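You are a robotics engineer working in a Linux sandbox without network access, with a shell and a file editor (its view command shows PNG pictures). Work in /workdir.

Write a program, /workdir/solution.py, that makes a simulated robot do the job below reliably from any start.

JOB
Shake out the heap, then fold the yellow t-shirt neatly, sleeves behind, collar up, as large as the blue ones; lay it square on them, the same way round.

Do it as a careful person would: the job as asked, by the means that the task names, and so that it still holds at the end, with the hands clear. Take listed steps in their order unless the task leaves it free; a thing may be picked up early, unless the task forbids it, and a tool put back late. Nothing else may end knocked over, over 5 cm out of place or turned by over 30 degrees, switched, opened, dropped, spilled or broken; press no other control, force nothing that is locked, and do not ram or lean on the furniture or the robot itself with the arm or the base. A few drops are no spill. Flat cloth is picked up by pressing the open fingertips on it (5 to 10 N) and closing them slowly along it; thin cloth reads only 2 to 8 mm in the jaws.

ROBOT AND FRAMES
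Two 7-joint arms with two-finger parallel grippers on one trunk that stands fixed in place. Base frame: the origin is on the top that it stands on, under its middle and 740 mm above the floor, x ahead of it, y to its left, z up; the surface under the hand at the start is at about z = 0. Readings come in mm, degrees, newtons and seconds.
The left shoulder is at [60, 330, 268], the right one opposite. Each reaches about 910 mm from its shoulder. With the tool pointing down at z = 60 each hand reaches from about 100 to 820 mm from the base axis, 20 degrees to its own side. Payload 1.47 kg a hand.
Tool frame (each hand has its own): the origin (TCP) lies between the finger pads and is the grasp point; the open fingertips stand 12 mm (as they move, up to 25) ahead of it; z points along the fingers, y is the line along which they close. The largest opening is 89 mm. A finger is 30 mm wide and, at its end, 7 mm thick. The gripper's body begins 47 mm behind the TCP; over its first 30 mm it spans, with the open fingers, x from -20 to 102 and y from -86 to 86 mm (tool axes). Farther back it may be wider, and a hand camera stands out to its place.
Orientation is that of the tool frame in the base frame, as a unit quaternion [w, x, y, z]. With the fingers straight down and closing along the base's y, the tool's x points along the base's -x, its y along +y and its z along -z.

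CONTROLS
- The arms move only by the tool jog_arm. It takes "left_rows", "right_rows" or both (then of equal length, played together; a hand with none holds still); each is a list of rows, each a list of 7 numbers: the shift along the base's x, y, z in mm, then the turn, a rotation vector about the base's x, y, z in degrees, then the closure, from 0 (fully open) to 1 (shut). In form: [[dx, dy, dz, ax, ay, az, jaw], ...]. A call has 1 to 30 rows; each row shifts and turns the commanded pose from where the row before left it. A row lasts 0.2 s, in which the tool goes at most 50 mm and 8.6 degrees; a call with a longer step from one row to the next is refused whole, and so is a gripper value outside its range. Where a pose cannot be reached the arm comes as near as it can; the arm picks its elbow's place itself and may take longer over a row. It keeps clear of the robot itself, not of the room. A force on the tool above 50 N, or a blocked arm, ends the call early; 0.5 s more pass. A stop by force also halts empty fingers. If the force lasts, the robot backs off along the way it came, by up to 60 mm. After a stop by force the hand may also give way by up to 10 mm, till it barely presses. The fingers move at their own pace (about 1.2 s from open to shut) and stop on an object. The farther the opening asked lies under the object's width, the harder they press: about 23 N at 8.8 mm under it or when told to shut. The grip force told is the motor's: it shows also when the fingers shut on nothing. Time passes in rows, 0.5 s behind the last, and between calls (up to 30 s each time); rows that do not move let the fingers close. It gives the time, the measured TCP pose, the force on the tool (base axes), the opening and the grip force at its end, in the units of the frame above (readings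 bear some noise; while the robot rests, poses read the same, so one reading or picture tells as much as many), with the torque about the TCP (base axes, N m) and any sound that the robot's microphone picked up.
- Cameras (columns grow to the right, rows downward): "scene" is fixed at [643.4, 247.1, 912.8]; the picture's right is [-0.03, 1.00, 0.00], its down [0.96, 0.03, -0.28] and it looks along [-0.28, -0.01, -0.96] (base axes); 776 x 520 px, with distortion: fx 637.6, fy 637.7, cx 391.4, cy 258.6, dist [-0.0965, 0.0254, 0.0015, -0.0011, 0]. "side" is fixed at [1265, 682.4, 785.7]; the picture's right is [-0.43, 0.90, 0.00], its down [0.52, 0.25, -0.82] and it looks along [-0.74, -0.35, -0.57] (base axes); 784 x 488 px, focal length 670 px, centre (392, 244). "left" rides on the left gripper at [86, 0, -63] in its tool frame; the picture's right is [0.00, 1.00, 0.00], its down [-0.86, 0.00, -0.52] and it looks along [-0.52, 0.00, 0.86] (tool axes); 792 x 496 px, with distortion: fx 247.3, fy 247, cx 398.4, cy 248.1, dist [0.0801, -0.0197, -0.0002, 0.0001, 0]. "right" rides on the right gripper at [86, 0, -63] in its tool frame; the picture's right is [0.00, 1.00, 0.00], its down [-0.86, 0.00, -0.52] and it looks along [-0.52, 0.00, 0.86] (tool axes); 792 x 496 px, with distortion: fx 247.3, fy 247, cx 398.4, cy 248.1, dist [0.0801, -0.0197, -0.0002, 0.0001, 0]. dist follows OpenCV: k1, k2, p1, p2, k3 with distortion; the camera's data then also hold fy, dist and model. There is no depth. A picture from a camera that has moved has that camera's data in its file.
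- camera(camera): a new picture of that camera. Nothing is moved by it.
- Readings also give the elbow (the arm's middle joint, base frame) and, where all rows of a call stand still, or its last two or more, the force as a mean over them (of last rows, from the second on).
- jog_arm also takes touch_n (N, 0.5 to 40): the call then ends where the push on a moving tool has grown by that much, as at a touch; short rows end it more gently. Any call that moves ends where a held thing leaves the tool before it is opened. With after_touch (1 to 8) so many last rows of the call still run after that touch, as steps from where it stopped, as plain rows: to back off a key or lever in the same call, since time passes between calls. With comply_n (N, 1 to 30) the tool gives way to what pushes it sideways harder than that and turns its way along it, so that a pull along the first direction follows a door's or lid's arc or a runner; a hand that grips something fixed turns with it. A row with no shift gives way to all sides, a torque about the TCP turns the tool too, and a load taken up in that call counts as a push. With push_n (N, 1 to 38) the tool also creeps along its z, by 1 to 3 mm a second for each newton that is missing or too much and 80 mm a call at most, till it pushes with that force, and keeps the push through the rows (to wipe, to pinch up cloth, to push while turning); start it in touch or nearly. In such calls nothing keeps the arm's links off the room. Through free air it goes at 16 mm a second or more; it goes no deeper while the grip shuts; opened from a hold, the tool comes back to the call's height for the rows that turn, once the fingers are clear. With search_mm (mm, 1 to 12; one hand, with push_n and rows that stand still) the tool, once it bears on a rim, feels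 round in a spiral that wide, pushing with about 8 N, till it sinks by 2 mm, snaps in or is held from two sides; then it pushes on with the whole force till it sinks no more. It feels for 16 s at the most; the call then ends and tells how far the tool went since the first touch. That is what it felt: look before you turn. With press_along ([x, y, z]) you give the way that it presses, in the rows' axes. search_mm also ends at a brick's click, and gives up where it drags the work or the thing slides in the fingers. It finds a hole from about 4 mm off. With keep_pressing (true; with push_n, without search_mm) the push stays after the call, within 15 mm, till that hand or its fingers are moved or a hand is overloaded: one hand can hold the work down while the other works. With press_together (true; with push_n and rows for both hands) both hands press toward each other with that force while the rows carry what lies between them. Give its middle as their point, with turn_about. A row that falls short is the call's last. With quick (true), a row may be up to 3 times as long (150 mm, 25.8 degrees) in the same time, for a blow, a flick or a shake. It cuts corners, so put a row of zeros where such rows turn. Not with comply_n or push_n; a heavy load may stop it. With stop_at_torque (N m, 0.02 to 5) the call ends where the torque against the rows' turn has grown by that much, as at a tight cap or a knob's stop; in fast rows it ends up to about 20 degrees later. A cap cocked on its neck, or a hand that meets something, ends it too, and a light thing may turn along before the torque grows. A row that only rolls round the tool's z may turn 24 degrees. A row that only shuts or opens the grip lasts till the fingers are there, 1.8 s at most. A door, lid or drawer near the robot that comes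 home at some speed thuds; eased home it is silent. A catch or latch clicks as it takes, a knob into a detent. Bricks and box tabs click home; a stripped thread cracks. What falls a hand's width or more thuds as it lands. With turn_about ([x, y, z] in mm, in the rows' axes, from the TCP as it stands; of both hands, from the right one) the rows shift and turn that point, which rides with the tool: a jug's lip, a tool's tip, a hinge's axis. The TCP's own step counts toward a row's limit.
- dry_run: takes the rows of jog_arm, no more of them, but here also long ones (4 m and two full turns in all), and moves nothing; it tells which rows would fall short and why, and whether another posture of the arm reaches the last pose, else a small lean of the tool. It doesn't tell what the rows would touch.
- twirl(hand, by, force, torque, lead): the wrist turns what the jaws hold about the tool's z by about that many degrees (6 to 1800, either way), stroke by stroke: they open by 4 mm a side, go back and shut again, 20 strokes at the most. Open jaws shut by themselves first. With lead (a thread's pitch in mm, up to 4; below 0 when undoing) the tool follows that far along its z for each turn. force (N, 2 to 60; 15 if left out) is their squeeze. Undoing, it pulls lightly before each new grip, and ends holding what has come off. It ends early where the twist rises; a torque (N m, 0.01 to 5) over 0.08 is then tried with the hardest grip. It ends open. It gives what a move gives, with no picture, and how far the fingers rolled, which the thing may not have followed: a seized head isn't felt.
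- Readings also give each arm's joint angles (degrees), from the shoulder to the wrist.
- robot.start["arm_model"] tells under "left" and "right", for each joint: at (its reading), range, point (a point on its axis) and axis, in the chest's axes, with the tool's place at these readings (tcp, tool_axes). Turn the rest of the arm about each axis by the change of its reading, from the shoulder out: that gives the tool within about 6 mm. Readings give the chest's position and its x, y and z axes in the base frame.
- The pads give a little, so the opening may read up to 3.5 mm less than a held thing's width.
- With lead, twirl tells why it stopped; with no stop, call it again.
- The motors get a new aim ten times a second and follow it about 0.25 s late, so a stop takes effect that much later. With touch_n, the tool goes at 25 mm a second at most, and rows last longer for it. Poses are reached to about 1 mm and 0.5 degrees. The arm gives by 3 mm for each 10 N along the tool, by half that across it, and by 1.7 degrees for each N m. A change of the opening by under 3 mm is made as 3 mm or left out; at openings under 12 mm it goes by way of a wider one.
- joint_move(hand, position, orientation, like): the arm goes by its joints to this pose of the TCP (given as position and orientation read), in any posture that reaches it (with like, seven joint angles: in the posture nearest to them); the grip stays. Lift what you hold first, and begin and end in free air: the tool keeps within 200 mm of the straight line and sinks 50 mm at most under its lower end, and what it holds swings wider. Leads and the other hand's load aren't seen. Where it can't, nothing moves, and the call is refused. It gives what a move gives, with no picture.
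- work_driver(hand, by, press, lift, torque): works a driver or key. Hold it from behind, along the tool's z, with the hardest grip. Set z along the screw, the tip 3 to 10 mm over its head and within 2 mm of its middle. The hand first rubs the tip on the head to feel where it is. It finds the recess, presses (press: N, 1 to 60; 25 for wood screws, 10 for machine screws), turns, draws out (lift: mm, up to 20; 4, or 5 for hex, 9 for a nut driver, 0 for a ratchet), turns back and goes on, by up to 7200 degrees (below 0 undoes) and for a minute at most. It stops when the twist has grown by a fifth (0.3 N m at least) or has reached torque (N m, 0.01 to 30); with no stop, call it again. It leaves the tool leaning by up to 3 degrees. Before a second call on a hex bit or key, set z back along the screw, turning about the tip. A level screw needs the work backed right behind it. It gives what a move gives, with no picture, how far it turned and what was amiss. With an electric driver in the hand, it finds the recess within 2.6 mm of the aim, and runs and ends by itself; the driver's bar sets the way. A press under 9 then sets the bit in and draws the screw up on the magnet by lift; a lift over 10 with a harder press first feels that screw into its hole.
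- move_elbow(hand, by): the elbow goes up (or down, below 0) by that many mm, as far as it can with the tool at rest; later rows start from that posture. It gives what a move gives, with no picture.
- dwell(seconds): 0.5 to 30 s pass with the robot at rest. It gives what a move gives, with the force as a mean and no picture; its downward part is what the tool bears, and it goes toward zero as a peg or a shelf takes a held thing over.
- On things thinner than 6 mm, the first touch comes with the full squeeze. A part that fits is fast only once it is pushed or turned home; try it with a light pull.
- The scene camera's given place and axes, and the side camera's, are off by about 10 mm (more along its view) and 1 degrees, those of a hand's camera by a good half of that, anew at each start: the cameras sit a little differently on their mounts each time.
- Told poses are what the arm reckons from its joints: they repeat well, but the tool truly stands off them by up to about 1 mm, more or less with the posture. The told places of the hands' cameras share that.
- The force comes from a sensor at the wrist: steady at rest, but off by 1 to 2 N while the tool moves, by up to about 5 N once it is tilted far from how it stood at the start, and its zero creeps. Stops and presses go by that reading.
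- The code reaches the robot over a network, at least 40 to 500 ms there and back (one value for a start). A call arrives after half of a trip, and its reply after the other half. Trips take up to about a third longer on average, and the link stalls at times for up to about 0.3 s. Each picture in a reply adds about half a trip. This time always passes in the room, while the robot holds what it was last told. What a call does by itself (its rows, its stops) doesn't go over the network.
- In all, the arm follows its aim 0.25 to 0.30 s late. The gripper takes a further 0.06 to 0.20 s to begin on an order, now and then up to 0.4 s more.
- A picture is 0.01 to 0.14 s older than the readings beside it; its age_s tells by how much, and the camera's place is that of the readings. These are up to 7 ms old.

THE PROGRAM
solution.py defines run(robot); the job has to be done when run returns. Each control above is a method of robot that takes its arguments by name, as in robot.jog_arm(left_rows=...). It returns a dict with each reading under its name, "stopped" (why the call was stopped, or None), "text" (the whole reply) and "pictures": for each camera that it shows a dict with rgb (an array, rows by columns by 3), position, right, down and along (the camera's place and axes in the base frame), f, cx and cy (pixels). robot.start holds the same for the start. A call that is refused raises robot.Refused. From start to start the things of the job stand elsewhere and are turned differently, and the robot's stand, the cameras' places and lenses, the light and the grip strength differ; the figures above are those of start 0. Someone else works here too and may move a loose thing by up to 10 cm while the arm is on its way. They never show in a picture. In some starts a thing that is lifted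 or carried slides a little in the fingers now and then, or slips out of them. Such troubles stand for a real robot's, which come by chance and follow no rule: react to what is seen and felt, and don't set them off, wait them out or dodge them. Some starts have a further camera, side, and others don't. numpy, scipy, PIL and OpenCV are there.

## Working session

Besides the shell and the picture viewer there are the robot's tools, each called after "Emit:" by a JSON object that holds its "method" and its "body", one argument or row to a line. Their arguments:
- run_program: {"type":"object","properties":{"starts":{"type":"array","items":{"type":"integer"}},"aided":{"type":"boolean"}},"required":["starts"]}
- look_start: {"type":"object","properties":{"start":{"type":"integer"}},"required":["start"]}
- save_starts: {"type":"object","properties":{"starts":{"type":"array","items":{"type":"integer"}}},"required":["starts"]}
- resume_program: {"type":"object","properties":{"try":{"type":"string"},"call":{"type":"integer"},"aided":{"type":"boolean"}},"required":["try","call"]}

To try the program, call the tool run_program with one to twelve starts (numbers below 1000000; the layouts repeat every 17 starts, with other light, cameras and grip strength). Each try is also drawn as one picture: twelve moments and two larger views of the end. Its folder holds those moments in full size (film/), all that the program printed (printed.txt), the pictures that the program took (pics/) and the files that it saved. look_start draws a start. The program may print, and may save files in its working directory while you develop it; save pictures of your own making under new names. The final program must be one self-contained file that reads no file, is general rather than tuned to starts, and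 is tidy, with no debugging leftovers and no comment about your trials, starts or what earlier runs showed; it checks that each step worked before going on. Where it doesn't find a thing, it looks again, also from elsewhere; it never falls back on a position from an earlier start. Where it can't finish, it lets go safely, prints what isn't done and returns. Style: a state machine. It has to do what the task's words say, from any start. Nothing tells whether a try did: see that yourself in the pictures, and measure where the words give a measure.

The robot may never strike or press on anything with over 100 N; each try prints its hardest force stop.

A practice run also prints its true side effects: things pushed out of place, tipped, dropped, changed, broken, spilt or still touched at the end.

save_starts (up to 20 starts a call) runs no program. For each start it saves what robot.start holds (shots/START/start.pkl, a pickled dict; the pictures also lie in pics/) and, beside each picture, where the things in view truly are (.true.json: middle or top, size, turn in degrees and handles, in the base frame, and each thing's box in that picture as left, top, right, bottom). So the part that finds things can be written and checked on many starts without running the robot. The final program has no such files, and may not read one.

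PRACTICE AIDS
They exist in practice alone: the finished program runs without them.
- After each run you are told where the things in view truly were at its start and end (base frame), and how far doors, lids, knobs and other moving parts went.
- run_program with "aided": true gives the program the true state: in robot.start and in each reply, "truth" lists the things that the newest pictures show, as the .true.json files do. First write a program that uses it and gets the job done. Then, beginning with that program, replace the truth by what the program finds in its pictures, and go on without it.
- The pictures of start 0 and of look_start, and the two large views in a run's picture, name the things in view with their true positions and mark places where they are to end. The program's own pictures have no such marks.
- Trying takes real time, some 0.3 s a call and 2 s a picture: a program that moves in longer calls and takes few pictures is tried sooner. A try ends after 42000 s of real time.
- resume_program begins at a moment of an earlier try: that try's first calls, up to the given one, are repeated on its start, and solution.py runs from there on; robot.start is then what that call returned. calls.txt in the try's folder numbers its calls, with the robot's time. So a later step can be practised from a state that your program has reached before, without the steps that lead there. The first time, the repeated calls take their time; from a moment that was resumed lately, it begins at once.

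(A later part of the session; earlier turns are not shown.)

```bash
cd /workdir && for f in mock.py mock0.py hooks.py b1.py aid.py spots.py lib.py build.py; do echo "#### $f"; cat dev/$f; done
```

```text
#### mock.py
"""stand-in robot with the local cloth and drawn pictures"""
import sys; sys.path.insert(0,'/workdir/dev')
import acts,draw,gen,cloth,os
from lib import *
from mock0 import Kin,Refused
from spots import true_pile
def band():
    out=[]
    for front in(0,1):
        im=np.ones((500,560),'u1')
        for s in(1,-1): cv2.polylines(im,[(np.array(cloth.neckline(front))*[s,1]+[280,10]).round().astype('i4')],False,0,1)
        out.append(1-.25*(cv2.distanceTransform(im,cv2.DIST_L2,5)<14))
    return np.concatenate(out).astype('f4')
BAND=band()
class Mock(Kin):
    def __init__(s,i,seed=0,state='heap',slip=0.):
        super().__init__(i); s.rng=r=np.random.default_rng(seed+i); s.pile=s.room.pile=true_pile(i); s.slip=slip
        s.c=gen.Cloth(16.5,int(r.integers(20)),ell=r.uniform(11,15),mu=r.uniform(.4,.6),mug=.45,th=2.6,soft=.1); acts.heap(s.c,r)
        y=[t for t in s.truth if 'yellow' in t['name']]; at=np.array(y[0]['centre'])*[1,1,0]
        s.c.set(s.c.x[:,:3]-np.r_[s.c.x[:,:2].mean(0),0]+at); s.c.boxes([(s.pile.origin,np.array([s.pile.side,s.pile.up,UP]),[*(s.pile.size/2-12),29],12)])
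        s.err={k:(r.normal(size=3)*(6 if k=='scene' else 3.3),spin(r.normal(size=3)*np.radians(.6 if k=='scene' else .33))) for k in('scene',*HANDS)}
        s.held={}; s.lag={}; s.awake=False; s.sq={h:0. for h in HANDS}
    def tip(s,h): return [a[0] for a in s.arms[h].pose(s.q[h][None])]
    def reply(s,stopped=None):
        r=super().reply(stopped); r['truth']=[]
        for h in HANDS:
            p,R=s.tip(h); r[h+'_position']=(p-TIP*R[:,2]).tolist(); r[h+'_width']=max(s.w[h],3.5*(h in s.c.pins))
        return r
    def step(s,T):
        s.t+=T
        if not s.c.pins and s.c.speed<3 and not s.awake: return
        s.awake=False
        for _ in range(max(int(round(T/.05)),1)):
            for h in s.c.pins:
                p,R=s.tip(h); a=s.lag[h]; a[0]+=(p-a[0])*.38; a[1]+=(a[0]-a[1])*.38; a[2]=spin(.25*turn_between(a[2],R))@a[2]
                s.sq[h]+=(np.clip(1-s.w[h]/s.held[h],0,1)-s.sq[h])*.4
            s.c.advance(.05,{h:(s.lag[h][1],s.lag[h][2],s.sq[h]) for h in s.c.pins})
    def jog_arm(s,left_rows=None,right_rows=None,quick=False,push_n=None,touch_n=None,**k):
        rows={h:np.array(r) for h,r in(('left',left_rows),('right',right_rows)) if r is not None}; n=len(next(iter(rows.values())))
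        assert n<=30 and not(quick and push_n); cmd={h:s.tip(h) for h in rows}; stop=None
        def go(h):
            q,m=s.arms[h].follow(s.q[h][None],*cmd[h],4); s.q[h]=q[0]
            if m[0]>10: print('   MOCK miss',h,m)
        if push_n:
            for h in rows:
                p,R=cmd[h]; g=41.*(s.pile.outside(p)<0); z=s.c.layers(p)[0]; p[2]=g+max((z[0]-g)*.45 if len(z) else 0,3); go(h)
                s.c.grab(h,p.copy(),R,s.w[h]); s.held[h]=s.w[h]; s.lag[h]=[p.copy(),p.copy(),R]; s.sq[h]=0.
        for j in range(n):
            parts=4 if touch_n else 1
            for _ in range(parts):
                for h,r in rows.items():
                    assert norm(r[j,:3])<=50*(1+2*quick) and norm(r[j,3:6])<=8.6*(1+2*quick) and 0<=r[j,6]<=1,r[j]
                    p,R=cmd[h]; R2=spin(np.radians(r[j,3:6])/parts)@R; cmd[h]=[p+r[j,:3]/parts+TIP*(R2-R)[:,2],R2]; go(h); w=89*(1-r[j,6])
                    if h in s.c.pins and (w>s.w[h]+1 and w>20 or cmd[h][0][2]>60 and s.rng.random()<s.slip):
                        s.c.drop(h); s.awake=True
                        if w<5: stop='the held thing left the tool'
                    s.w[h]=w
                s.check('jog'); s.step(.1 if touch_n else .2)
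                if touch_n and len(s.c.pins)==2:
                    u=unit(cmd['left'][0]-cmd['right'][0])
                    if acts.tension(s.c,'right')@u-acts.tension(s.c,'left')@u>1.1: stop='touch'
                if stop: break
            if stop: break
        s.step(.5); return s.reply(stop)
    def joint_move(s,hand,position,orientation,like):
        assert not s.c.pins; r=super().joint_move(hand,position,orientation,like); s.c.settle(1.); s.c.speed=0; return r
    def camera(s,camera):
        p=dict(s.start['pictures'][camera]); p.pop('dist',None); p.pop('fy',None)
        if camera in HANDS:
            P,R=s.tip(camera); ax=CAMERA_AXES@R.T; p.update(position=P+R@CAMERA_PLACE,right=ax[0],down=ax[1],along=ax[2])
        v=View(p); eye=v.position+s.err[camera][0]; H,W=p['rgb'].shape[:2]; u,w=np.meshgrid(np.arange(W),np.arange(H))
        ray=(np.stack([(u-p['cx'])/p['f'],(w-p['cy'])/p['f'],1+0*u],-1)@v.axes@s.err[camera][1]).astype('f4'); ok=ray[...,2]<-.02
        hit=lambda z:eye+ray*((z-eye[2])/np.minimum(ray[...,2:],-.02)); g=hit(0.)
        im=np.where((ok&(s.room.on_table(g)>0))[...,None],[130,120,100],[110,110,110]).astype('f4'); zp=np.full((H,W),-1.)
        for z in(2,14,26,38):
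            q=hit(z); m=ok&(s.pile.outside(q)<0); zp[m]=z; im[m]=np.array([70,95,135])*(.8 if z<38 else 1)
        loc=s.pile.local(q)-[0,s.pile.size[1]/2-4]; im[m&(np.abs(norm(loc)-58)<7)]*=.8
        x=s.c.x[:,:3]; pr=eye[:2]+(x[:,:2]-eye[:2])*eye[2]/np.maximum(eye[2]-x[:,2:],20); o=pr.min(0)-10; size=min(int((pr.max(0)-o).max()/2)+10,700)
        z,a,b,_=draw.geometry(s.c,s.c.x,o,2.,size,eye,0.); n=np.abs(b[...,2])/(norm(b[...,:3])+1e-6)
        lum=(.55+.45*n)*cv2.remap(BAND,np.stack([a[...,0]+280,a[...,1]+10+500*(a[...,3]>1.5)],-1).astype('f4'),None,cv2.INTER_LINEAR)
        m=((g[...,:2]-o)/2).astype('f4'); zc=cv2.remap(z,m,None,cv2.INTER_NEAREST,borderValue=-1); lum=cv2.remap(lum.astype('f4'),m,None,cv2.INTER_LINEAR); m=ok&(zc>0)&(zc>zp-3)
        im[m]=lum[m][:,None]*[150,122,32]; p['rgb']=np.clip(im+s.rng.normal(size=im.shape),0,255).astype('u1'); s.t+=.2
        return dict(stopped=None,text='',pictures={camera:p},truth=[])
if __name__=='__main__':
    import hooks
    for a in sys.argv[1:]:
        i,seed=(list(map(int,a.split(':')))+[0])[:2]; d=f'/tmp/mock/{i}'; os.system(f'rm -rf {d}; mkdir -p {d}'); os.chdir(d); print('=== MOCK',a); t=time.time()
        m=Mock(i,seed,slip=float(os.environ.get('SLIP',0))); hooks.QUIET=True; hooks.run(m); loc=m.pile.local(m.c.x[:,:3].astype(float))
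        print('=== END',a,'extent',loc.min(0),loc.max(0),'sim %.0f s, real %.0f s'%(m.t,time.time()-t),flush=True)
#### mock0.py
"""kinematics-only stand-in for the robot: catches exceptions"""
import sys; sys.path.insert(0,'/workdir/dev')
from lib import *
class Refused(Exception): pass
class Kin:
    Refused=Refused
    def __init__(s,i):
        s.start=start(i); s.arms=arms_of(s.start); s.q={h:np.radians(s.start[h+'_joint angles']) for h in HANDS}; s.w={h:88.8 for h in HANDS}; s.t=0
        a,e,w=ROOMS[i%17]; s.room=Room(a,e,w); s.pl=Planner(s.arms,s.room); s.minc=999; s.i=i
        th={}
        for f in glob.glob(f'/workdir/shots/{i}/pics/*.true.json'):
            for t in json.load(open(f))['things']: th[(t['name'],t['centre'][2])]=t
        s.truth=s.start['truth']=sorted(th.values(),key=lambda t:(t['name'][0]!='y',-t['centre'][2]))
    def reply(s,stopped=None):
        r=dict(stopped=stopped,text='',time=round(s.t,1),truth=s.truth)
        for h in HANDS:
            p,R=s.arms[h].pose(s.q[h][None]); x,y,z,w=Rotation.from_matrix(R[0]).as_quat()
            r.update({h+'_position':p[0].tolist(),h+'_orientation':[w,x,y,z],h+'_joint angles':np.degrees(s.q[h]).tolist(),h+'_width':max(s.w[h],4),h+'_force':[0,0,0],h+'_gripper_force':0})
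        return r
    def check(s,what):
        c=min(s.pl.clearance(h,s.q[h][None],s.arms[other(h)].spheres(s.q[other(h)][None])[0])[0] for h in HANDS)
        if c<10 and c<s.minc-3: print('   MOCK clearance',round(c),what,{h:(round(s.room.gaps(s.arms[h].spheres(s.q[h][None])[0])[4:].min()),int(s.room.gaps(s.arms[h].spheres(s.q[h][None])[0])[4:].argmin()+4),round(s.pl.clearance(h,s.q[h][None])[0]),s.arms[h].pose(s.q[h][None])[0][0].round().tolist()) for h in HANDS})
        s.minc=c if c<10 else 999
    def jog_arm(s,left_rows=None,right_rows=None,quick=False,**k):
        rows={h:np.array(r) for h,r in(('left',left_rows),('right',right_rows)) if r is not None}
        cmd={h:[a[0] for a in s.arms[h].pose(s.q[h][None])] for h in rows}; n=len(next(iter(rows.values())))
        assert n<=30 and not(quick and 'push_n' in k)
        for j in range(n):
            for h,r in rows.items():
                assert norm(r[j,:3])<=50*(1+2*quick) and norm(r[j,3:6])<=8.6*(1+2*quick) and 0<=r[j,6]<=1,r[j]
                cmd[h]=[cmd[h][0]+r[j,:3],spin(np.radians(r[j,3:6]))@cmd[h][1]]
                q,m=s.arms[h].follow(s.q[h][None],*cmd[h],4); s.q[h]=q[0]; s.w[h]=89*(1-r[j,6])
                if m[0]>10: print('   MOCK miss',h,m)
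            s.check('jog')
        s.t+=n*.2+.5; return s.reply()
    def joint_move(s,hand,position,orientation,like):
        a=s.q[hand]; b=np.radians(like)
        for t in np.linspace(0,1,12): s.q[hand]=a+t*(b-a); s.check('jm')
        s.t+=1.5+np.abs(b-a).max()*1.5; return s.reply()
    def dwell(s,seconds): s.t+=seconds; return s.reply()
    def camera(s,camera):
        p=dict(s.start['pictures'][camera])
        if camera in HANDS:
            P,R=[a[0] for a in s.arms[camera].pose(s.q[camera][None])]; ax=CAMERA_AXES@R.T
            p.update(position=P+R@CAMERA_PLACE,right=ax[0],down=ax[1],along=ax[2])
        v=View(p); im=np.zeros_like(p['rgb']); im[:]=(130,120,100)
        cv2.fillPoly(im,[v.project(np.array(s.truth[0]['corners'])*[1,1,0]).astype('i4')],(150,120,40)); p['rgb']=im
        return dict(stopped=None,text='',pictures={camera:p},truth=s.truth)
#### hooks.py
"""the program with logging and chart pictures"""
import sys; sys.path.insert(0,'/workdir/dev')
import lib,traceback
from lib import *
from aid import Logged,chart_picture
QUIET=False; import os; lib.MOST_HANDLINGS=int(os.environ.get("MOST",36))
class Watch(Job):
    def __init__(s,robot):
        super().__init__(robot); s.k=0; s.robot=robot; print('room',bearing(s.room.axes[0]).round(),round(s.room.end),round(s.room.wall))
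    def save(s,tag,lines=(),marks=(),half=330,height=4,centre=None):
        c=Chart(s.outline.centre if centre is None else centre,half,s.views,s.room,height,step=1.5); im=chart_picture(c,s.outline,marks); n=len(im)-1
        px=lambda p:(n-c.index(p)[...,::-1]).round().astype('i4')
        for l in lines:
            if len(l)==4: cv2.polylines(im,[px(l)],True,(255,255,0),1)
            else:
                for p in px(l): cv2.circle(im,tuple(map(int,p)),1,(255,255,0),-1)
        s.k+=1; cv2.putText(im,f'{s.k} {tag}',(4,16),0,.55,(255,255,255),2); cv2.imwrite(f'c{s.k:02d}.jpg',im)
        pickle.dump((tag,s.outline.grid.origin,s.outline.grid.step,np.packbits(s.outline.mask),s.outline.mask.shape,getattr(s.robot,'yellow',None)),open('seen.pkl','ab'))
    def truth(s):
        t=getattr(s.robot,'yellow',None)
        if not t: return ''
        if 'own_corners' not in t: return str(t)
        H1,H2,S1,S2=np.array(t['own_corners']); return 'TRUE open %s top %s cross %.0f'%(t['lies_open'],t['top_z'],np.cross(H1-H2,np.array(t['neck'])-H2)[2]/1000)
    def find_pile(s):
        r=super().find_pile(); p=s.room.pile; print('  PILE',p.origin,round(p.angle,1),p.size); return r
    def inspect(s):
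        s.spread=None
        try: return super().inspect()
        finally:
            p=s.spread
            if p:
                print('  SEE %d area %.0f open %d flat %d face %d'%(s.k+1,s.outline.area,p.open,p.flat,p.face),np.array(getattr(p,'flaws',[]))*10,'contrast %.3f'%getattr(p,'contrast',0),p.frame and (p.frame.origin[:2].round().tolist(),round(p.frame.angle%360)),s.truth(),flush=True)
    def plan_shake(s):
        t=time.time(); r=grips,hold,spot,courses=super().plan_shake(); name=([k for k,v in HOLDS.items() if v is hold]+['one'])[0]
        print('  HOLD',name,{h[0]:g.middle[:2].round().tolist() for h,g in grips.items()},'spot',spot.origin[:2].round(),round(spot.angle),'top',round(list(courses.values())[0].positions[4,2]),'strain',[round(float(c.strain),1) for c in courses.values()],'%.0fs'%(time.time()-t),flush=True)
        s.save(name+' face%d'%s.spread.face,[s.spread.frame.at(pattern())] if s.spread.frame else [],[(h[0],g.middle) for h,g in grips.items()]); return r
    def next_fold(s):
        before=dict(s.folds); r=super().next_fold(); print('  FOLDS',{k:round(v) for k,v in s.folds.items()},r.name,s.edges.round().tolist() if r is State.FOLD_SIDE else '',s.truth())
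        for side in before: print('    profile',side,side_profile(s.outline,s.frame,side)[1][::3].astype(int))
        s.save(r.name,[s.frame.at(pattern(before))],[('e',p) for p in s.frame.at(s.edges*[s.side,1])] if r is State.FOLD_SIDE else [],height=6); return r
    def check_packet(s):
        r=super().check_packet(); p=s.room.pile; b=s.packet
        print('  PACKET at',p.local(b.origin),'turn %.1f'%wrap(b.angle-p.angle),'size',b.size,'want',s.size,'misfit %.0f'%s.carrier.misfit(b),{k:round(float(v),2) for k,v in packet_flaws(s.outline,s.views,b,s.size,s.room.ground(b.origin)+PACKET_HEIGHT).items()},'pile',p.origin[:2],round(p.angle,1),s.truth(),flush=True)
        s.save(r.name,[b.corners(),p.corners()],half=230,height=10); return r
    def plan_carry(s,packet):
        goal,plan=r=super().plan_carry(packet); print('  CARRY',{h[0]:c.positions[[1,-3],:2].round().tolist() for h,c in plan[1].items()},'to misfit %.0f'%s.carrier.misfit(goal)); return r
def run(robot):
    try: Watch(robot if QUIET else Logged(robot)).run()
    except Exception: traceback.print_exc(file=sys.stdout)
#### b1.py
"""first real batch: lenient, with extra pictures"""
import sys; sys.path.insert(0,'/workdir/dev')
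import lib,hooks,traceback
from lib import *
from aid import Logged
CAP=8000
class B1(hooks.Watch):
    def __init__(s,robot):
        super().__init__(robot); s.t0=time.time(); s.cam='side' if 'side' in robot.start['pictures'] else 'scene'
        try: print('DRY',robot.r.dry_run(left_rows=[[0,0,20,0,0,0,0],[1500,0,0,0,0,0,0]]))
        except Exception as e: print('DRY',repr(e))
        h=s.handler; let_go=h.let_go; stretch=h.stretch
        def lg(courses):
            s.body.look(s.cam); let_go(courses)
        def st(courses,key):
            stretch(courses,key); s.body.look(s.cam)
        h.let_go=lg; h.stretch=st
    def take(s,grips,courses,height=None):
        if time.time()-s.t0>CAP+(1500 if height else 0): raise Unfinished('time cap')
        super().take(grips,courses,height)
        if height: s.body.look(list(courses)[0])
    def inspect(s):
        S=lib.Spread
        def spread(o,v,slack):
            p=S(o,v,1+.12*len(s.holds))
            if p.flat and len(s.holds)>=3: p.face=1
            return p
        lib.Spread=spread
        try: return super().inspect()
        finally: lib.Spread=S
    def next_fold(s):
        before=dict(s.folds); r=super().next_fold()
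        if r is State.SHAKE_OUT:
            print('  LENIENT')
            todo=[x for x in(1,-1) if x not in before]
            s.folds={x:s.folds.get(x,s.size[0]/2) for x in(1,-1)}
            if not todo: return State.FOLD_HALF
            s.folds=before; s.side=todo[0]; s.folds[s.side]=s.size[0]/2; s.edges=np.array(((HEM[0],HEM_GRIP),(SLEEVE_TIP[0]-14,SLEEVE_GRIP))); return State.FOLD_SIDE
        return r
    def check_packet(s):
        r=super().check_packet()
        if r is State.SHAKE_OUT and s.drags<4:
            print('  LENIENT'); return State.DONE if s.carrier.misfit(s.packet)<ON_PILE else State.CARRY
        return r
def run(robot):
    try: B1(Logged(robot)).run()
    except Exception: traceback.print_exc(file=sys.stdout)
#### aid.py
"""logging wrapper round the robot"""
import sys; sys.path.insert(0,'/workdir/dev')
from lib import *
class Logged:
    def __init__(s,robot):
        s.r=robot; s.start=robot.start; s.Refused=robot.Refused; s.t0=s.tl=time.time(); s.n=0; s.f=open('log.pkl','wb'); s.yellow=None; s.t=0; s.note(robot.start)
        print('clock',time.strftime('%H:%M:%S'))
    def note(s,r):
        for t in r.get('truth') or []:
            if 'yellow' in t['name']: s.yellow=t
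    def __getattr__(s,name):
        def f(**k):
            t=time.time(); think=t-s.tl
            try: r=getattr(s.r,name)(**k)
            except s.Refused as e: print('REFUSED',name,e,flush=True); s.tl=time.time(); raise
            s.n+=1; s.note(r); s.tl=time.time()
            pickle.dump((name,k,{a:b for a,b in r.items() if a!='pictures'}),s.f); s.f.flush()
            dt=(r.get('time') or s.t)-s.t; s.t+=dt; rows=k.get('left_rows') or k.get('right_rows') or []
            print(s.n,name,k.get('camera') or k.get('hand') or len(rows),'push'*('push_n' in k),'| think %.1f real %.0f/%.0f t %.1f(+%.1f)'%(think,s.tl-t,s.tl-s.t0,s.t,dt),r['stopped'] or '',
              *([f"{h[0]}{np.round(r[h+'_position']).astype(int).tolist()} w{r[h+'_width']:.1f} f{norm(np.array(r[h+'_force'])):.0f}" for h in HANDS] if 'left_position' in r else []),
              *(['dq %.0f'%np.abs(np.array(k['like'])-r[k['hand']+'_joint angles']).max()] if name=='joint_move' else []),flush=True)
            return r
        return f
def true_pile(truth):
    if not any('blue' in t['name'] for t in truth): return Pile([-300,200,0],heading(45),(330,330),41)
    t=max([t for t in truth if 'blue' in t['name']],key=lambda t:t['centre'][2])
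    return Pile(t['centre'],heading(t['yaw']+90),t['size'][:2],41)
def chart_picture(chart,outline=None,marks=()):
    im=np.ascontiguousarray(chart.merged(lambda rgb:rgb,0)[...,::-1]); im=np.clip(im*(110/max(np.median(im[chart.source>=0]),1)),0,255).astype('u1')
    if outline is not None: im[tuple(np.round(chart.index(outline.rim)).astype(int).T[::-1])]=(0,0,255)
    im=np.ascontiguousarray(im.transpose(1,0,2)[::-1,::-1]); n=len(im)-1
    for name,p in marks:
        i=chart.index(p); c=(int(n-i[1]),int(n-i[0])); cv2.circle(im,c,3,(255,0,0),-1); cv2.putText(im,name,(c[0]+4,c[1]-4),0,.45,(255,255,255),1)
    return im
#### spots.py
import sys; sys.path.insert(0,'/workdir/dev')
from lib import *
from mock0 import Kin
PILES={2:(-211,99,50),3:(-262,231,44),4:(-268,172,38),5:(-237,176,20),6:(-201,173,65),7:(-189,150,49),9:(-164,121,61),10:(-172,147,35),12:(-227,122,50),13:(-271,166,27),16:(-295,261,60),15:(-250,-420,45)}
def true_pile(i):
    k=Kin(i); b=[t for t in k.truth if 'blue' in t['name']]
    if b and i%17 not in(15,): return Box(b[0]['centre'],b[0]['yaw']+90,(205,226),41.)
    x,y,a=PILES[i%17]; return Box([x,y,0],a,(205,226),41.)
def setup(i):
    k=Kin(i); room=k.room; room.pile=true_pile(i); T=[time.time()]; h=Handler(Body(k),room); size=np.array([208.,234.]); T+=[time.time()]
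    C=Carrier(h,size); T+=[time.time()]; S=Spots(h,C); T+=[time.time()]; S.T=np.diff(T); return k,h,C,S,size
def canvas(room,h):
    im=np.full((440,440,3),255,'u1'); px=lambda p:np.stack([220-p[...,1]/4.6,240-p[...,0]/4.6],-1).astype('i4')
    c=np.array([(room.end-a)*room.axes[0]+(room.wall-b)*room.axes[1] for a,b in((0,0),(1430,0),(1430,810),(0,810))]); cv2.fillPoly(im,[px(c)],(190,215,225)); cv2.line(im,px(c[0]),px(c[1]),(0,0,0),3)
    for p,r in h.posts: cv2.circle(im,px(p),int(r/4.6),(60,60,60),-1)
    cv2.fillPoly(im,[px(room.pile.corners())],(200,140,60)); cv2.circle(im,px(room.pile.at([0,100])),4,(90,40,0),-1); return im,px
def info(p): return p and {hd[0]:(round(float(x.strain),1),round(np.degrees(np.arccos(-x.frames[1][2,2])))) for hd,x in p[1].items()}
class HH: span,hang,width=300,450,340
if __name__=='__main__':
    ims=[]
    for i in map(int,sys.argv[1:]):
        k,h,C,S,size=setup(i); im,px=canvas(h.room,h)
        L={s:S.layings(HANDS,HH,lambda side:S.folding+1000*(side!=s))[0] for s in(1,-1)}; c,f,paths=min(L.values(),key=lambda l:l[0])
        print(i,S.T,{s:(round(l[0]),l[1].origin[:2].round().tolist(),int(l[1].angle),int(l[2]['left'][0,2])) for s,l in L.items()})
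        cv2.polylines(im,[px(f.at(pattern()[:len(pattern())//2])),px(f.at(pattern()[len(pattern())//2:]))],False,(0,140,220),2)
        for (held,tg),out in zip([side_fold(f,s,104) for s in(1,-1)]+[half_fold(f,234)],(f.side,-f.side,f.up)):
            t=time.time(); ways=h.hands_for([(Grip(a,out,FOLD_OPENING),b) for a,b in zip(held,tg)]); print('   fold %.0f'%fold_cost(h,held,tg).min(),info(h.plan_any([o for _,o in ways],fold_keys)),'%.0fs'%(time.time()-t),end='')
        print(); shirt=Box(f.at([0,117]),f.angle+180,size)
        for step in range(3):
            t=time.time()
            for n,(c,goal,options) in enumerate(C.moves(shirt)[:4]):
                p=h.plan_any(options,lambda *a:draw_keys(h.room,*a))
                if p: break
            print('   move',n,'%.1f'%c,info(p),'misfit %.0f'%C.misfit(goal),'%.0fs'%(time.time()-t),end='')
            if not p: break
            for x in p[1].values(): cv2.polylines(im,[px(x.positions[:-2])],False,(0,0,255) if len(p[1])==1 else (0,140,0),1)
            shirt=goal; cv2.polylines(im,[px(goal.corners())],True,(0,0,0),1)
            if C.misfit(goal)<15: break
        print(flush=True); cv2.putText(im,str(i),(5,20),0,.7,(0,0,0),2); ims.append(im)
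    while len(ims)%3: ims.append(ims[0]*0)
    cv2.imwrite('/tmp/m.jpg',np.vstack([np.hstack(ims[i:i+3]) for i in range(0,len(ims),3)]))
#### lib.py
import glob,pickle,json,sys,time
exec(compile(''.join(open(f).read() for f in sorted(glob.glob('/workdir/src/[a-z]_*.py'))),'/tmp/all_src.py','exec'))
open('/tmp/all_src.py','w').write(''.join(open(f).read() for f in sorted(glob.glob('/workdir/src/[a-z]_*.py'))))
np.set_printoptions(precision=1,suppress=True,linewidth=160)
ROOMS={**{i:(45,1032,430) for i in(0,1,8,11)},**{i:(-45,530,545) for i in(3,4,5,12,13,16)},**{i:(-45,622,545) for i in(2,6,7,10)},9:(-45,718,555),14:(135,290,425),15:(45,430,418)}
def start(i): return pickle.load(open(f'/workdir/shots/{i}/start.pkl','rb'))
def arms_of(s): return {h:Arm(s['arm_model'][h],np.array(s['chest position']),h=='left') for h in HANDS}
def loadview(f):
    p=json.load(open(f.replace('.png','.json'))); p['rgb']=cv2.imread(f)[...,::-1].copy(); return View(p)
def recs(f):
    with open(f,'rb') as fh:
        while True:
            try: yield pickle.load(fh)
            except EOFError: return
#### build.py
"""python dev/build.py NET [hooks file] -> solution.py"""
import sys,glob,pickle,base64,textwrap,numpy as np
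sys.path.insert(0,'/workdir/dev')
def weights(name):
    import net; P=list(pickle.load(open(f'/workdir/data/{name}.net','rb')).P); P[-1]=P[-1][:,:3]
    q=np.clip(np.round(np.arcsinh(np.concatenate([p.ravel() for p in P])*20)*24),-127,127).astype('i1'); s=base64.b85encode(q.tobytes(),pad=True).decode()
    open('/workdir/src/z_weights.py','w').write('\n\n# The weights of the network in landmarks(), a byte each.\nWEIGHTS = """\n'+'\n'.join(s[i:i+120] for i in range(0,len(s),120))+'\n"""\n')
if __name__=='__main__':
    if sys.argv[1]!='-': weights(sys.argv[1])
    s=''.join(open(f).read() for f in sorted(glob.glob('/workdir/src/[a-z]_*.py')))
    for f in sys.argv[2:]: s+='\n\n'+open(f).read()
    open('/workdir/solution.py','w').write(s); print(len(s.splitlines()),'lines')
```

```bash
cd /workdir && for f in pol.py acts.py gen.py net.py; do echo "#### $f"; cat dev/$f; done; head -30 runs/007_start1/printed.txt; cat shots/1/pics/*scene.true.json | head -60
```

```text
#### pol.py
"""on-policy states of the local cloth: the net chooses, the oracle now and then"""
import sys; sys.path.insert(0,'/workdir/dev')
import gen,acts,net,os,pickle,time,itertools
from net import Net
import numpy as np
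from lib import norm,bearing,unit,heading
WORTH={'HH':(1.,362),'AA':(.62,360),'SS':(.55,520),'AS':(.55,440),'HS':(.5,520),'AH':(.42,510)}
def choose(o,p,rng,stale):
    mid=o.rim+14*o.inward; ok=o.inside(mid)>6; peaks=[]
    for k,part in enumerate('HSA'):
        ch=(p[:,k]+norm(o.rim-o.centre)/1e4)*ok*rng.uniform(.9,1,len(p))
        for _ in range(3):
            b=ch.argmax()
            if ch[b]: peaks.append((part,min(ch[b],1),b))
            ch=ch*(norm(mid-mid[b])>70)
    found=[(.1+.15*c,'one',[i]) for _,c,i in peaks]
    for (a,ca,i),(b,cb,j) in itertools.combinations(peaks,2):
        name=''.join(sorted(a+b)); w,span=WORTH[name]
        if 170<norm(mid[i]-mid[j])<span: found.append((w*ca*cb+.18*(ca+cb-2*ca*cb),name,[i,j]))
    w,name,idx=max(found,key=lambda f:f[0]*rng.uniform(.85,1.15)*.55**stale.get(f[1],0))
    return name,[mid[i] for i in idx],[bearing(o.inward[i]) for i in idx]
def run(seed,until,netname):
    rng=np.random.default_rng(seed); f=open(f'/workdir/data/g{seed}.pkl','ab')
    while time.time()<until and not os.path.exists('/workdir/data/stop'):
        try: N=pickle.load(open(f'/workdir/data/{netname}.net','rb'))
        except Exception: time.sleep(1); continue
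        mi=int(rng.integers(len(gen.MESHES))); c=gen.make(mi,rng); acts.heap(c,rng); act=dict(kind='heap'); stale={}; last=None; area=0
        for k in range(12):
            shift=np.r_[c.x[:,:2].mean(0),0]; c.set(c.x[:,:3]-shift); s=gen.Seen(c)
            if not np.isfinite(c.x).all() or s.area<15000: break
            if 'left' in act: act['left']=act['left']-shift
            pickle.dump(dict(mi=mi,k=k,x=c.x[:,:3].astype('f2'),area=s.area,cross=c.cross,best={a:b[0] for a,b in s.best.items()},par=(c.ell,c.mu,c.mug,c.th),policy=netname,**act),f); f.flush()
            if s.area>160000: break
            stale={act['kind']:stale.get(act['kind'],0)+1} if s.area<1.1*area else {}; area=s.area
            o,_=net.observe(c,c.x,rng); kind,p,a=choose(o,N(o),rng,stale); slip=rng.random()<.03
            def spy(h,ahead):
                if slip: c.drop(int(rng.integers(len(p))))
            sign=int(rng.choice([-1,1])); h=acts.pick(c,p,[x+rng.normal()*10 for x in a],rng,sign,'jerk' if len(p)>1 else None,spy=spy,speed=rng.uniform(280,420))
            act=dict(kind=kind,slip=slip,uv=h.uv,span=getattr(h,'span',0),hang=getattr(h,'hang',0),sign=sign,ahead=getattr(h,'ahead',None),left=h.p.copy())
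if __name__=='__main__': run(int(sys.argv[1]),time.time()+float(sys.argv[2]),sys.argv[3])
#### acts.py
"""picks on the local cloth without arms"""
from draw import *
import time
UPv=np.array([0,0,1.]); un=lambda v:v/max(nrm(v),1e-9)
hd=lambda a:np.array([np.cos(np.radians(a)),np.sin(np.radians(a)),0]); brg=lambda v:np.degrees(np.arctan2(v[1],v[0]))
def down(closing): y=hd(closing); return np.stack([np.cross(y,-UPv),y,-UPv],1)
def tension(c,name):
    """pull of the cloth on a hand, in cloth weights"""
    m=np.zeros(c.n,bool); m[c.pins[name][0]]=1; a,b=c.ei.T; e=np.flatnonzero(m[a]!=m[b]); d=(c.x[b[e],:3]-c.x[a[e],:3])*np.where(m[a[e]],1,-1)[:,None]
    return (d*np.maximum(1-c.rest[e]/nrm(d),0)[:,None]).sum(0)/c.dt**2/9810/c.n
class Hands:
    DT=.048
    def __init__(s,c,points,closings,opening=42.,depth=60):
        s.c=c; s.p=np.array([[p[0],p[1],6.] for p in points]); s.a=np.array(closings,float); s.sq=0.
        for k in range(len(s.p)):
            z=c.layers(s.p[k])[0]; s.p[k,2]=max(z[0]*.45 if len(z) else 0,3)
        s.got=[c.grab(k,s.p[k],down(s.a[k]),opening,depth) for k in range(len(s.p))]
        s.uv=[c.uv[c.pins[k][0]] if k in c.pins else np.zeros((0,2)) for k in range(len(s.p))]
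        s.f=[s.p.copy(),s.p.copy()]; s.to(s.p,T=.3,sq=1.)
    def tick(s):
        s.f[0]+=(s.p-s.f[0])*.38; s.f[1]+=(s.f[0]-s.f[1])*.38
        s.c.advance(s.DT,{k:(s.f[1][k],down(s.a[k]),s.sq) for k in range(len(s.p))})
    def to(s,p,speed=300,T=None,a=None,sq=None):
        p=np.array(p,float)+0*s.p; n=max(int(round((T or nrm(p-s.p).max()/speed)/s.DT)),1); p0,a0,q0=s.p.copy(),s.a.copy(),s.sq
        for i in range(1,n+1):
            t=i/n; s.p=p0+t*(p-p0)
            if a is not None: s.a=a0+t*(a-a0)
            if sq is not None: s.sq=q0+t*(sq-q0)
            s.tick()
        return s
    def by(s,d,speed=300,**k): return s.to(s.p+d,speed,**k)
    def rest(s,T): return s.to(s.p,T=T)
    def stretch(s,most=560,limit=.55):
        u=un(s.p[0]-s.p[1])
        while nrm(s.p[0]-s.p[1])<most and len(s.c.pins)==2 and tension(s.c,1)@u-tension(s.c,0)@u<2*limit: s.by(np.array([u,-u])*5,T=s.DT)
        s.p=s.f[1]+np.array([-u,u])*5
    def release(s,settle=1.,sq=.4):
        s.rest(.3); s.to(s.p,T=.15,sq=sq)
        for k in range(len(s.p)): s.c.drop(k)
        s.c.settle(settle)
def pick(c,points,closings,rng,sign=1,shake='jerk',top=None,spy=None,speed=350,ahead=None):
    h=Hands(c,points,closings); two=len(points)==2
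    if not c.pins: return h
    ahead=np.cross(UPv,un((h.p[0]-h.p[1])*[1,1,0]))*sign if two else hd(closings[0]+180+rng.uniform(-70,70)) if ahead is None else ahead
    top=top or (rng.uniform(470,540) if two else rng.uniform(500,620)); d=hd(rng.uniform(0,360))*rng.uniform(0,300)
    mid=h.p.mean(0); narrow=(mid-h.p)*.12
    h.by(25*UPv,130).by(.1*d+top*.25*UPv+narrow,300); a=h.a.copy()
    if two: a=a+((brg(ahead)-a+90)%180-90)*rng.uniform(.3,1)
    h.to((h.p+.9*d)*[1,1,0]+top*UPv,420,a=a)
    if two: h.rest(.3); h.stretch()
    h.span=nrm(h.p[0]-h.p[-1]); h.rest(.2)
    for _ in range(2 if shake else 0):
        if shake=='jerk': h.by(-140*UPv,700).by(140*UPv,700)
        elif shake=='swing': h.by(110*ahead,550).by(-110*ahead,550)
    h.rest(.5); h.hang=top-c.x[:,2].min()
    if spy: spy(h,ahead)
    L=min(h.hang+20,top) ; h.to(h.p*[1,1,0]+L*UPv,speed); h.to((h.p+ahead*(L+rng.uniform(0,70)))*[1,1,0]+12*UPv,speed); h.release(); h.ahead=ahead
    return h
def heap(c,rng):
    c.flat(angle=rng.uniform(0,360),face=rng.choice([-1,1])); i=rng.integers(c.n); h=Hands(c,[c.x[i]],[0]); h.by(520*UPv,700).rest(.3)
    for z in np.linspace(450,70,5): h.to(np.r_[c.x[:,:2].mean(0)+rng.normal(size=2)*35,z],400,a=h.a+rng.normal()*30)
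    h.release()
def magic(c,names):
    """bring marks out of any state into two hands"""
    R=down(0); p=np.array([c.at(k) for k in names]); h=Hands.__new__(Hands); h.c=c; h.p=p; h.a=np.zeros(len(p)); h.sq=0; h.f=[p.copy(),p.copy()]
    for k,nm in enumerate(names): c.pins[k]=[np.array([c.marks[nm]]),np.zeros((1,3)),np.zeros((1,3)),0]
    c.weights(); return h
def mask_of(c,step=4.,half=400):
    o=(c.x[:,:2].min(0)+c.x[:,:2].max(0))/2-half; z,a,b,cnt=geometry(c,c.x,o,step,int(2*half/step)); return o,z,a,cnt
def area(c): return (mask_of(c)[1]>0).sum()*16.
#### gen.py
"""states of the local cloth under a noisy oracle policy"""
from acts import *
import pickle,os
MESHES=[(18.5+.25*(i%10),i) for i in range(20)]
def make(mi,rng):
    U=rng.uniform
    return Cloth(*MESHES[mi],ell=U(11,16.5),mu=U(.3,.7),mug=U(.3,.6),th=U(2.6,3.3),soft=U(.05,.2),icm=U(.4,.6),damp=U(.3,1.2))
class Seen:
    def __init__(s,c):
        s.o,z,a,sums=mask_of(c); s.mask=z>0; s.area=s.mask.sum()*16.; s.q=heat(sums,4.); j,i=np.nonzero(s.mask); s.pts=np.c_[s.o[0]+4*i,s.o[1]+4*j,0*i]
        s.rim=s.pts[(ndi.distance_transform_edt(s.mask)<1.5)[j,i]]; s.best={}
        for k,nm in enumerate(TARGETS):
            for sg in(0,1): j,i=np.unravel_index(s.q[k,sg].argmax(),s.mask.shape); s.best[nm+str(sg)]=float(s.q[k,sg,j,i]),np.r_[s.o+[4*i,4*j],0]
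    def inward(s,p): return un(s.pts[nrm(s.pts-p)<60].mean(0)-p+1e-6)
    def tip(s,d): p=s.rim[(s.rim@d).argmax()]; return p+22*s.inward(p)
PAIRS=[('A0','A1',1),('H0','H1',.9),('S0','S1',.6),('A0','S1',.6),('A1','S0',.6),('H0','S1',.5),('H1','S0',.5),('H0','A1',.5),('H1','A0',.5),('H0','S0',.45),('H1','S1',.45),('H0','A0',.45),('H1','A1',.45)]
def choose(s,rng,last):
    r=rng.random(); B=s.best
    if r<.72:
        opts=[(w*min(B[a][0],B[b][0])*rng.uniform(.7,1.3),(a,b)) for a,b,w in PAIRS if nrm(B[a][1]-B[b][1])>170]
        opts+=[(.24*B[a][0]*rng.uniform(.7,1.3),(a,)) for a in B if a[0]!='N']
        v,names=max(opts)
        if v>.1: return '-'.join(names),[B[a][1]+np.r_[rng.normal(size=2)*7,0] for a in names]
        if last is not None: return 'trail',[s.tip(-last)]
    m=s.pts.mean(0); d=un(s.rim[(nrm(s.rim-m)*rng.uniform(.7,1.3,len(s.rim))).argmax()]-m)
    if r>.84:
        for _ in range(5):
            p=[s.tip(d),s.tip(hd(brg(d)+rng.uniform(70,290)))]
            if nrm(p[0]-p[1])>170: return 'tips',p
    return 'tip',[s.tip(d)]
def fold(c,rng):
    s=Seen(c); d=hd(rng.uniform(0,360)); p=[s.tip(d)] if rng.random()<.5 else [s.tip(hd(brg(d)+k)) for k in(-35,35)]
    h=Hands(c,p,[brg(s.inward(q)) for q in p]); L=rng.uniform(50,330)
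    h.by(-d*L/2+UPv*L*rng.uniform(.25,.5),300); h.to((h.p-d*L/2)*[1,1,0]+20*UPv,300); h.release()
def run(seed,until):
    rng=np.random.default_rng(seed); os.makedirs('/workdir/data',exist_ok=True); f=open(f'/workdir/data/g{seed}.pkl','ab')
    while time.time()<until and not os.path.exists('/workdir/data/stop'):
        mi=int(rng.integers(len(MESHES))); c=make(mi,rng); heap(c,rng); last=None; act=dict(kind='heap'); flats=0
        for k in range(9):
            c.set(c.x[:,:3]-np.r_[c.x[:,:2].mean(0),0]); s=Seen(c)
            if not np.isfinite(c.x).all() or s.area<15000: break
            pickle.dump(dict(mi=mi,k=k,x=c.x[:,:3].astype('f2'),area=s.area,cross=c.cross,best={a:b[0] for a,b in s.best.items()},par=(c.ell,c.mu,c.mug,c.th),**act),f); f.flush()
            if s.area>150000:
                flats+=1
                if rng.random()<.3: fold(c,rng); act=dict(kind='fold'); last=None; continue
                if flats>1 or rng.random()<.5: break
            if act['kind']=='fold' and rng.random()<.4: fold(c,rng); continue
            kind,p=choose(s,rng,last); shake=[None,'jerk','swing'][rng.integers(3)]; slip=rng.random()<.06
            def spy(h,a):
                if slip: c.drop(int(rng.integers(len(p))))
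            sign=int(rng.choice([-1,1])); h=pick(c,p,[brg(s.inward(q))+rng.normal()*15 for q in p],rng,sign,shake,spy=spy,speed=rng.uniform(280,480))
            last=getattr(h,'ahead',None); act=dict(kind=kind,shake=shake,slip=slip,uv=h.uv,span=getattr(h,'span',0),hang=getattr(h,'hang',0),sign=sign,ahead=last,q=[s.best[a][0] for a in kind.split('-') if a in s.best])
def load(pattern='g*'):
    import glob; out=[]
    for n in sorted(glob.glob(f'/workdir/data/{pattern}.pkl')):
        with open(n,'rb') as f:
            while True:
                try: out.append(pickle.load(f))
                except Exception: break
    return out
if __name__=='__main__': run(int(sys.argv[1]),time.time()+float(sys.argv[2]))
#### net.py
"""contour net: data and training"""
import sys; sys.path.insert(0,'/workdir/dev')
import gen,draw,pickle,time,os
from lib import *
CL={}
def cl(mi):
    if mi not in CL: CL[mi]=gen.Cloth(*gen.MESHES[mi])
    return CL[mi]
INSET=24.
def observe(c,x,rng,noise=1.):
    """outline as a chart would give it, and the maps for the labels"""
    x=np.array(x[:,:3],'f4'); m=(x[:,:2].min(0)+x[:,:2].max(0))/2; d=x[:,:2]-m
    for _ in range(2): x[:,:2]+=noise*rng.normal(size=2)*2.2*np.sin(d@rng.normal(size=2)/110+rng.uniform(0,6.3))[:,None]
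    if rng.random()<.3*noise: x[:,:2]+=rng.normal(size=2)*5*np.tanh((d@heading(rng.uniform(0,360))[:2]-rng.normal()*130)/8)[:,None]/2
    x[:,2]*=1+noise*rng.uniform(-.2,.5)
    eye=np.r_[m+rng.normal(size=2)*130*noise,rng.uniform(330,700)]; step=3.; size=int(((x[:,:2].max(0)-x[:,:2].min(0)).max()+120)/step); o=m-size*step/2
    z,a,b,cnt=draw.geometry(c,x,o,step,size,eye,4.); mask=cv2.GaussianBlur((z>0).astype('f4'),(0,0),rng.uniform(.6,1.3))+noise*.1*draw.blobs(rng,size,size//4)>rng.uniform(.35,.6)
    return Outline(Grid(np.r_[o,0],step),largest_patch(mask)),cnt
def labels(o,cnt):
    b=cv2.GaussianBlur(cnt,(0,0),7/o.grid.step); p=o.rim+INSET*o.inward; s=np.stack([o.grid.at(np.ascontiguousarray(b[...,k]),p) for k in range(4)],1)
    m=s/np.maximum(s[:,3:],1e-3); cover=np.clip((o.inside(p)-2)/8,0,1)
    q=np.array([[np.exp(-np.maximum(m[:,2]-2*(m[:,0]*u*sg+m[:,1]*v)+u*u+v*v-150,0)/(2*w*w))*cover for sg in(1,-1)] for (u,v),w in list(draw.TARGETS.values())[:3]])
    return np.c_[q.max(1).T,np.clip(np.abs(m[:,0])/262,0,1),np.clip(m[:,1]/473,0,1),np.clip((s[:,3]-2)/4,0,1)].astype('f4'),q
def sample(d,rng):
    x=d['x'].astype('f4')*[rng.choice([-1,1]),1,1]; x[:,:2]=x[:,:2]@(spin(np.array([0,0,rng.uniform(0,6.3)]))[:2,:2]*rng.uniform(.96,1.04)+rng.normal(size=(2,2))*.012)
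    o,cnt=observe(cl(d['mi']),x,rng); return o.features().astype('f2'),labels(o,cnt)[0].astype('f2')
class Net:
    def __init__(s,F,W=40,dil=(1,3,9,20,2,6),out=6,seed=0):
        r=np.random.default_rng(seed); s.dil=dil; n=lambda *sh,k=1.:(r.normal(size=sh)*k/np.sqrt(sh[0])).astype('f4')
        s.P=[n(F+1,W)]
        for d in dil: s.P+=[n(6,W),n(W+1,W,k=.6)]
        s.P+=[n(W+1,out,k=.2)]; s.P[-1][-1,:3]=-3; s.m=[0*p for p in s.P]; s.v=[0*p for p in s.P]; s.t=0
    def forward(s,X,lens,keep=False):
        P=s.P; st=np.r_[0,np.cumsum(lens)[:-1]]; s0=np.repeat(st,lens); L=np.repeat(lens,lens); i=np.arange(len(X))-s0
        h=np.maximum(X@P[0][:-1]+P[0][-1],0); mem=[h]
        for k,d in enumerate(s.dil):
            D,Wt=P[1+2*k],P[2+2*k]; idx=[s0+(i+j*d)%L for j in(-2,-1,0,1,2)]; taps=[h if j==2 else h.take(idx[j],0) for j in range(5)]
            mean=np.add.reduceat(h,st)/lens[:,None].astype('f4'); g=np.repeat(mean*D[5],lens,0)
            for j in range(5): g+=taps[j]*D[j]
            a=np.maximum(g@Wt[:-1]+Wt[-1],0); h=h+a-0*a if False else h+a; mem.append((idx,taps,mean,g,a))
        y=h@P[-1][:-1]+P[-1][-1]
        if keep: s.mem=X,lens,st,mem,h
        return 1/(1+np.exp(-np.clip(y,-20,20)))
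    def backward(s,dy,lr,wd=.02):
        X,lens,st,mem,h=s.mem; P=s.P; G=[None]*len(P); lin=lambda x,d:np.r_[x.T@d,d.sum(0)[None]]
        G[-1]=lin(h,dy); dh=dy@P[-1][:-1].T
        for k in range(len(s.dil))[::-1]:
            idx,taps,mean,g,a=mem[k+1]; D,Wt=P[1+2*k],P[2+2*k]; da=dh*(a>0); G[2+2*k]=lin(g,da); dg=da@Wt[:-1].T; sg=np.add.reduceat(dg,st)
            G[1+2*k]=np.array([np.einsum('nw,nw->w',t,dg) for t in taps]+[(sg*mean).sum(0)]); dh=dh+np.repeat(sg*D[5]/lens[:,None].astype('f4'),lens,0)
            for j in range(5): dh+=(dg if j==2 else dg.take(idx[4-j],0))*D[j]
        G[0]=lin(X,dh*(mem[0]>0)); s.t+=1
        for p,g,m,v in zip(P,G,s.m,s.v):
            m+=.1*(g-m); v+=.01*(g*g-v); p-=lr*(m/(1-.9**s.t)/(np.sqrt(v/(1-.99**s.t))+1e-8)+wd*p)
    def __call__(s,o): f=o.features(); return s.forward(f,np.array([len(f)]))
WT=np.array([3,2,2,.5,.7,.4],'f4')
def pack(items): return np.concatenate([a for a,_ in items]).astype('f4'),np.concatenate([b for _,b in items]).astype('f4'),np.array([len(a) for a,_ in items])
def score(net,val):
    X,Y,lens=pack(val); p=net.forward(X,lens); e=np.cumsum(lens); out=[]
    for k in range(3):
        r=np.array([(Y[b-n:b,k][p[b-n:b,k].argmax()],Y[b-n:b,k].max()) for b,n in zip(e,lens)]); out.append(r[:,0].sum()/r[:,1].sum())
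    return round(float((-(Y*np.log(p+1e-6)+(1-Y)*np.log(1-p+1e-6))*WT).sum(1).mean()),4),np.round(out,3).tolist()
def train(name,seconds,W=40,dil=(1,3,9,20,2,6),init=None,lr=4e-3,reuse=8):
    rng=np.random.default_rng(1); D=gen.load(); val=[sample(d,rng) for d in D[:400]]; D=D[400:]; buf=[sample(D[rng.integers(len(D))],rng) for _ in range(300)]
    net=pickle.load(open(init,'rb')) if init else Net(buf[0][0].shape[1],W,dil); t0=tl=time.time(); n=0; print('params',sum(p.size for p in net.P),len(D),flush=True)
    while time.time()<t0+seconds:
        for _ in range(24//reuse):
            it=sample(D[rng.integers(len(D))],rng)
            if len(buf)<9000: buf.append(it)
            else: buf[rng.integers(len(buf))]=it
        X,Y,lens=pack([buf[i] for i in rng.integers(len(buf),size=24)]); p=net.forward(X,lens,True); f=(time.time()-t0)/seconds
        net.backward((p-Y)*WT/len(X),np.float32(lr*min(1,n/200+.02)*(.02+.98*(1+np.cos(np.pi*min(f,1)))/2))); n+=1
        if time.time()>tl+max(seconds/15,20) or f>.999:
            tl=time.time(); D=gen.load()[400:]; net.mem=None; print(n,len(D),score(net,val),flush=True); pickle.dump(net,open(f'/workdir/data/{name}.net','wb'))
    net.mem=None; pickle.dump(net,open(f'/workdir/data/{name}.net','wb')); print('end',n,score(net,val))
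clock 01:56:58
room 46.0 1045 429
DRY {'stopped': None, 'text': 'left hand would fall short: row 2 (row 2: joint 7 at its end (1 is at the shoulder); short by 1169.0 mm and 0.0 degrees; no clear posture reaches the last pose from here)', 'left hand would fall short': 'row 2 (row 2: joint 7 at its end (1 is at the shoulder); short by 1169.0 mm and 0.0 degrees; no clear posture reaches the last pose from here)', 'truth': [{'name': 'yellow t-shirt', 'centre': [520.0, 458.0, 35.0], 'corners': [[564.0, 563.0, 10.0], [451.0, 560.0, 4.0], [446.0, 400.0, 10.0], [584.0, 346.0, 3.0]], 'top_z': 129.0, 'own_corners': [[588.0, 416.0, 2.0], [509.0, 435.0, 1.0], [551.0, 553.0, 1.0], [539.0, 365.0, 3.0]], 'lies_open': 0.18, 'neck': [462.0, 547.0, 2.0]}, {'name': 'folded blue t-shirt', 'centre': [287.0, 59.0, 31.0], 'size': [215.0, 244.0, 21.0], 'yaw': 74.0, 'tilt': 0, 'foot_top_z': [21.0, 41.0]}, {'name': 'folded blue t-shirt', 'centre': [288.0, 55.0, 10.0], 'size': [215.0, 244.0, 21.0], 'yaw': 71.0, 'tilt': 0, 'foot_top_z': [-2.0, 22.0]}], 'pictures': {}}
finding the pile of blue shirts
1 camera scene  | think 36.1 real 2/38 t 0.0(+0.0) 
2 camera left  | think 0.0 real 1/39 t 0.0(+0.0) 
3 camera right  | think 0.0 real 2/41 t 0.0(+0.0) 
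4 camera scene  | think 0.1 real 2/43 t 0.0(+0.0) 
5 camera left  | think 0.0 real 2/44 t 0.0(+0.0) 
6 camera right  | think 0.0 real 2/46 t 0.0(+0.0) 
7 joint_move left  | think 0.7 real 6/52 t 12.7(+12.7)  l[293, 459, 169] w89.0 f3 r[385, 68, 368] w89.0 f0 dq 1
8 joint_move left  | think 0.0 real 10/63 t 17.3(+4.6)  l[420, 191, 258] w89.0 f4 r[385, 68, 368] w89.0 f0 dq 4
9 joint_move right  | think 0.0 real 3/66 t 18.6(+1.3)  l[420, 191, 258] w89.0 f4 r[481, -112, 326] w89.0 f1 dq 3
10 joint_move right  | think 0.0 real 4/70 t 20.9(+2.3)  l[420, 191, 258] w89.0 f4 r[306, 64, 267] w89.0 f0 dq 6
11 camera right  | think 0.0 real 2/72 t 20.9(+0.0) 
12 camera left  | think 0.0 real 1/73 t 20.9(+0.0) 
13 camera scene  | think 0.0 real 1/75 t 20.9(+0.0) 
  PILE [295.2  66.2   0. ] 161.6 [204.4 225.2]
seeing how the yellow shirt lies
14 joint_move left  | think 0.5 real 5/80 t 24.3(+3.4)  l[570, 483, 214] w89.0 f2 r[306, 64, 267] w89.0 f0 dq 1
15 joint_move right  | think 0.0 real 6/86 t 27.3(+3.0)  l[570, 483, 214] w89.0 f3 r[422, 356, 227] w89.0 f0 dq 0
16 camera left  | think 0.0 real 2/88 t 27.3(+0.0) 
17 camera right  | think 0.0 real 2/90 t 27.3(+0.0) 
18 camera scene  | think 0.0 real 1/91 t 27.3(+0.0) 
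  SEE 1 area 37080 open 0 flat 0 face 0 [] contrast 0.000 None TRUE open 0.18 top 129.0 cross 8
shaking the shirt out
  HOLD one {'l': [559.0, 362.0]} spot [243. 523.] 312 top 548 strain [7.6] 3s
19 joint_move right  | think 7.7 real 17/116 t 38.6(+11.3)  l[570, 484, 214] w89.0 f2 r[432, -166, 209] w89.0 f0 dq 1
20 joint_move left  | think 0.0 real 11/127 t 43.0(+4.4)  l[554, 361, 137] w89.0 f1 r[432, -167, 209] w89.0 f0 dq 1
21 jog_arm 6  | think 0.0 real 13/140 t 44.9(+1.9)  l[561, 362, 42] w41.6 f1 r[432, -167, 209] w89.0 f0
{"time_s": 0.0, "things": [{"name": "yellow t-shirt", "centre": [520.0, 458.0, 35.0], "corners": [[564.0, 563.0, 10.0], [451.0, 560.0, 4.0], [446.0, 400.0, 10.0], [584.0, 346.0, 3.0]], "top_z": 129.0, "own_corners": [[588.0, 416.0, 2.0], [509.0, 435.0, 1.0], [551.0, 553.0, 1.0], [539.0, 365.0, 3.0]], "lies_open": 0.18, "neck": [462.0, 547.0, 2.0], "box": [414, 269, 548, 435]}, {"name": "folded blue t-shirt", "centre": [287.0, 59.0, 31.0], "size": [215.0, 244.0, 21.0], "yaw": 74.0, "tilt": 0, "foot_top_z": [21.0, 41.0], "box": [76, 332, 256, 530]}, {"name": "folded blue t-shirt", "centre": [288.0, 55.0, 10.0], "size": [215.0, 244.0, 21.0], "yaw": 71.0, "tilt": 0, "foot_top_z": [-2.0, 22.0], "box": [109, 352, 255, 530]}]}
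```

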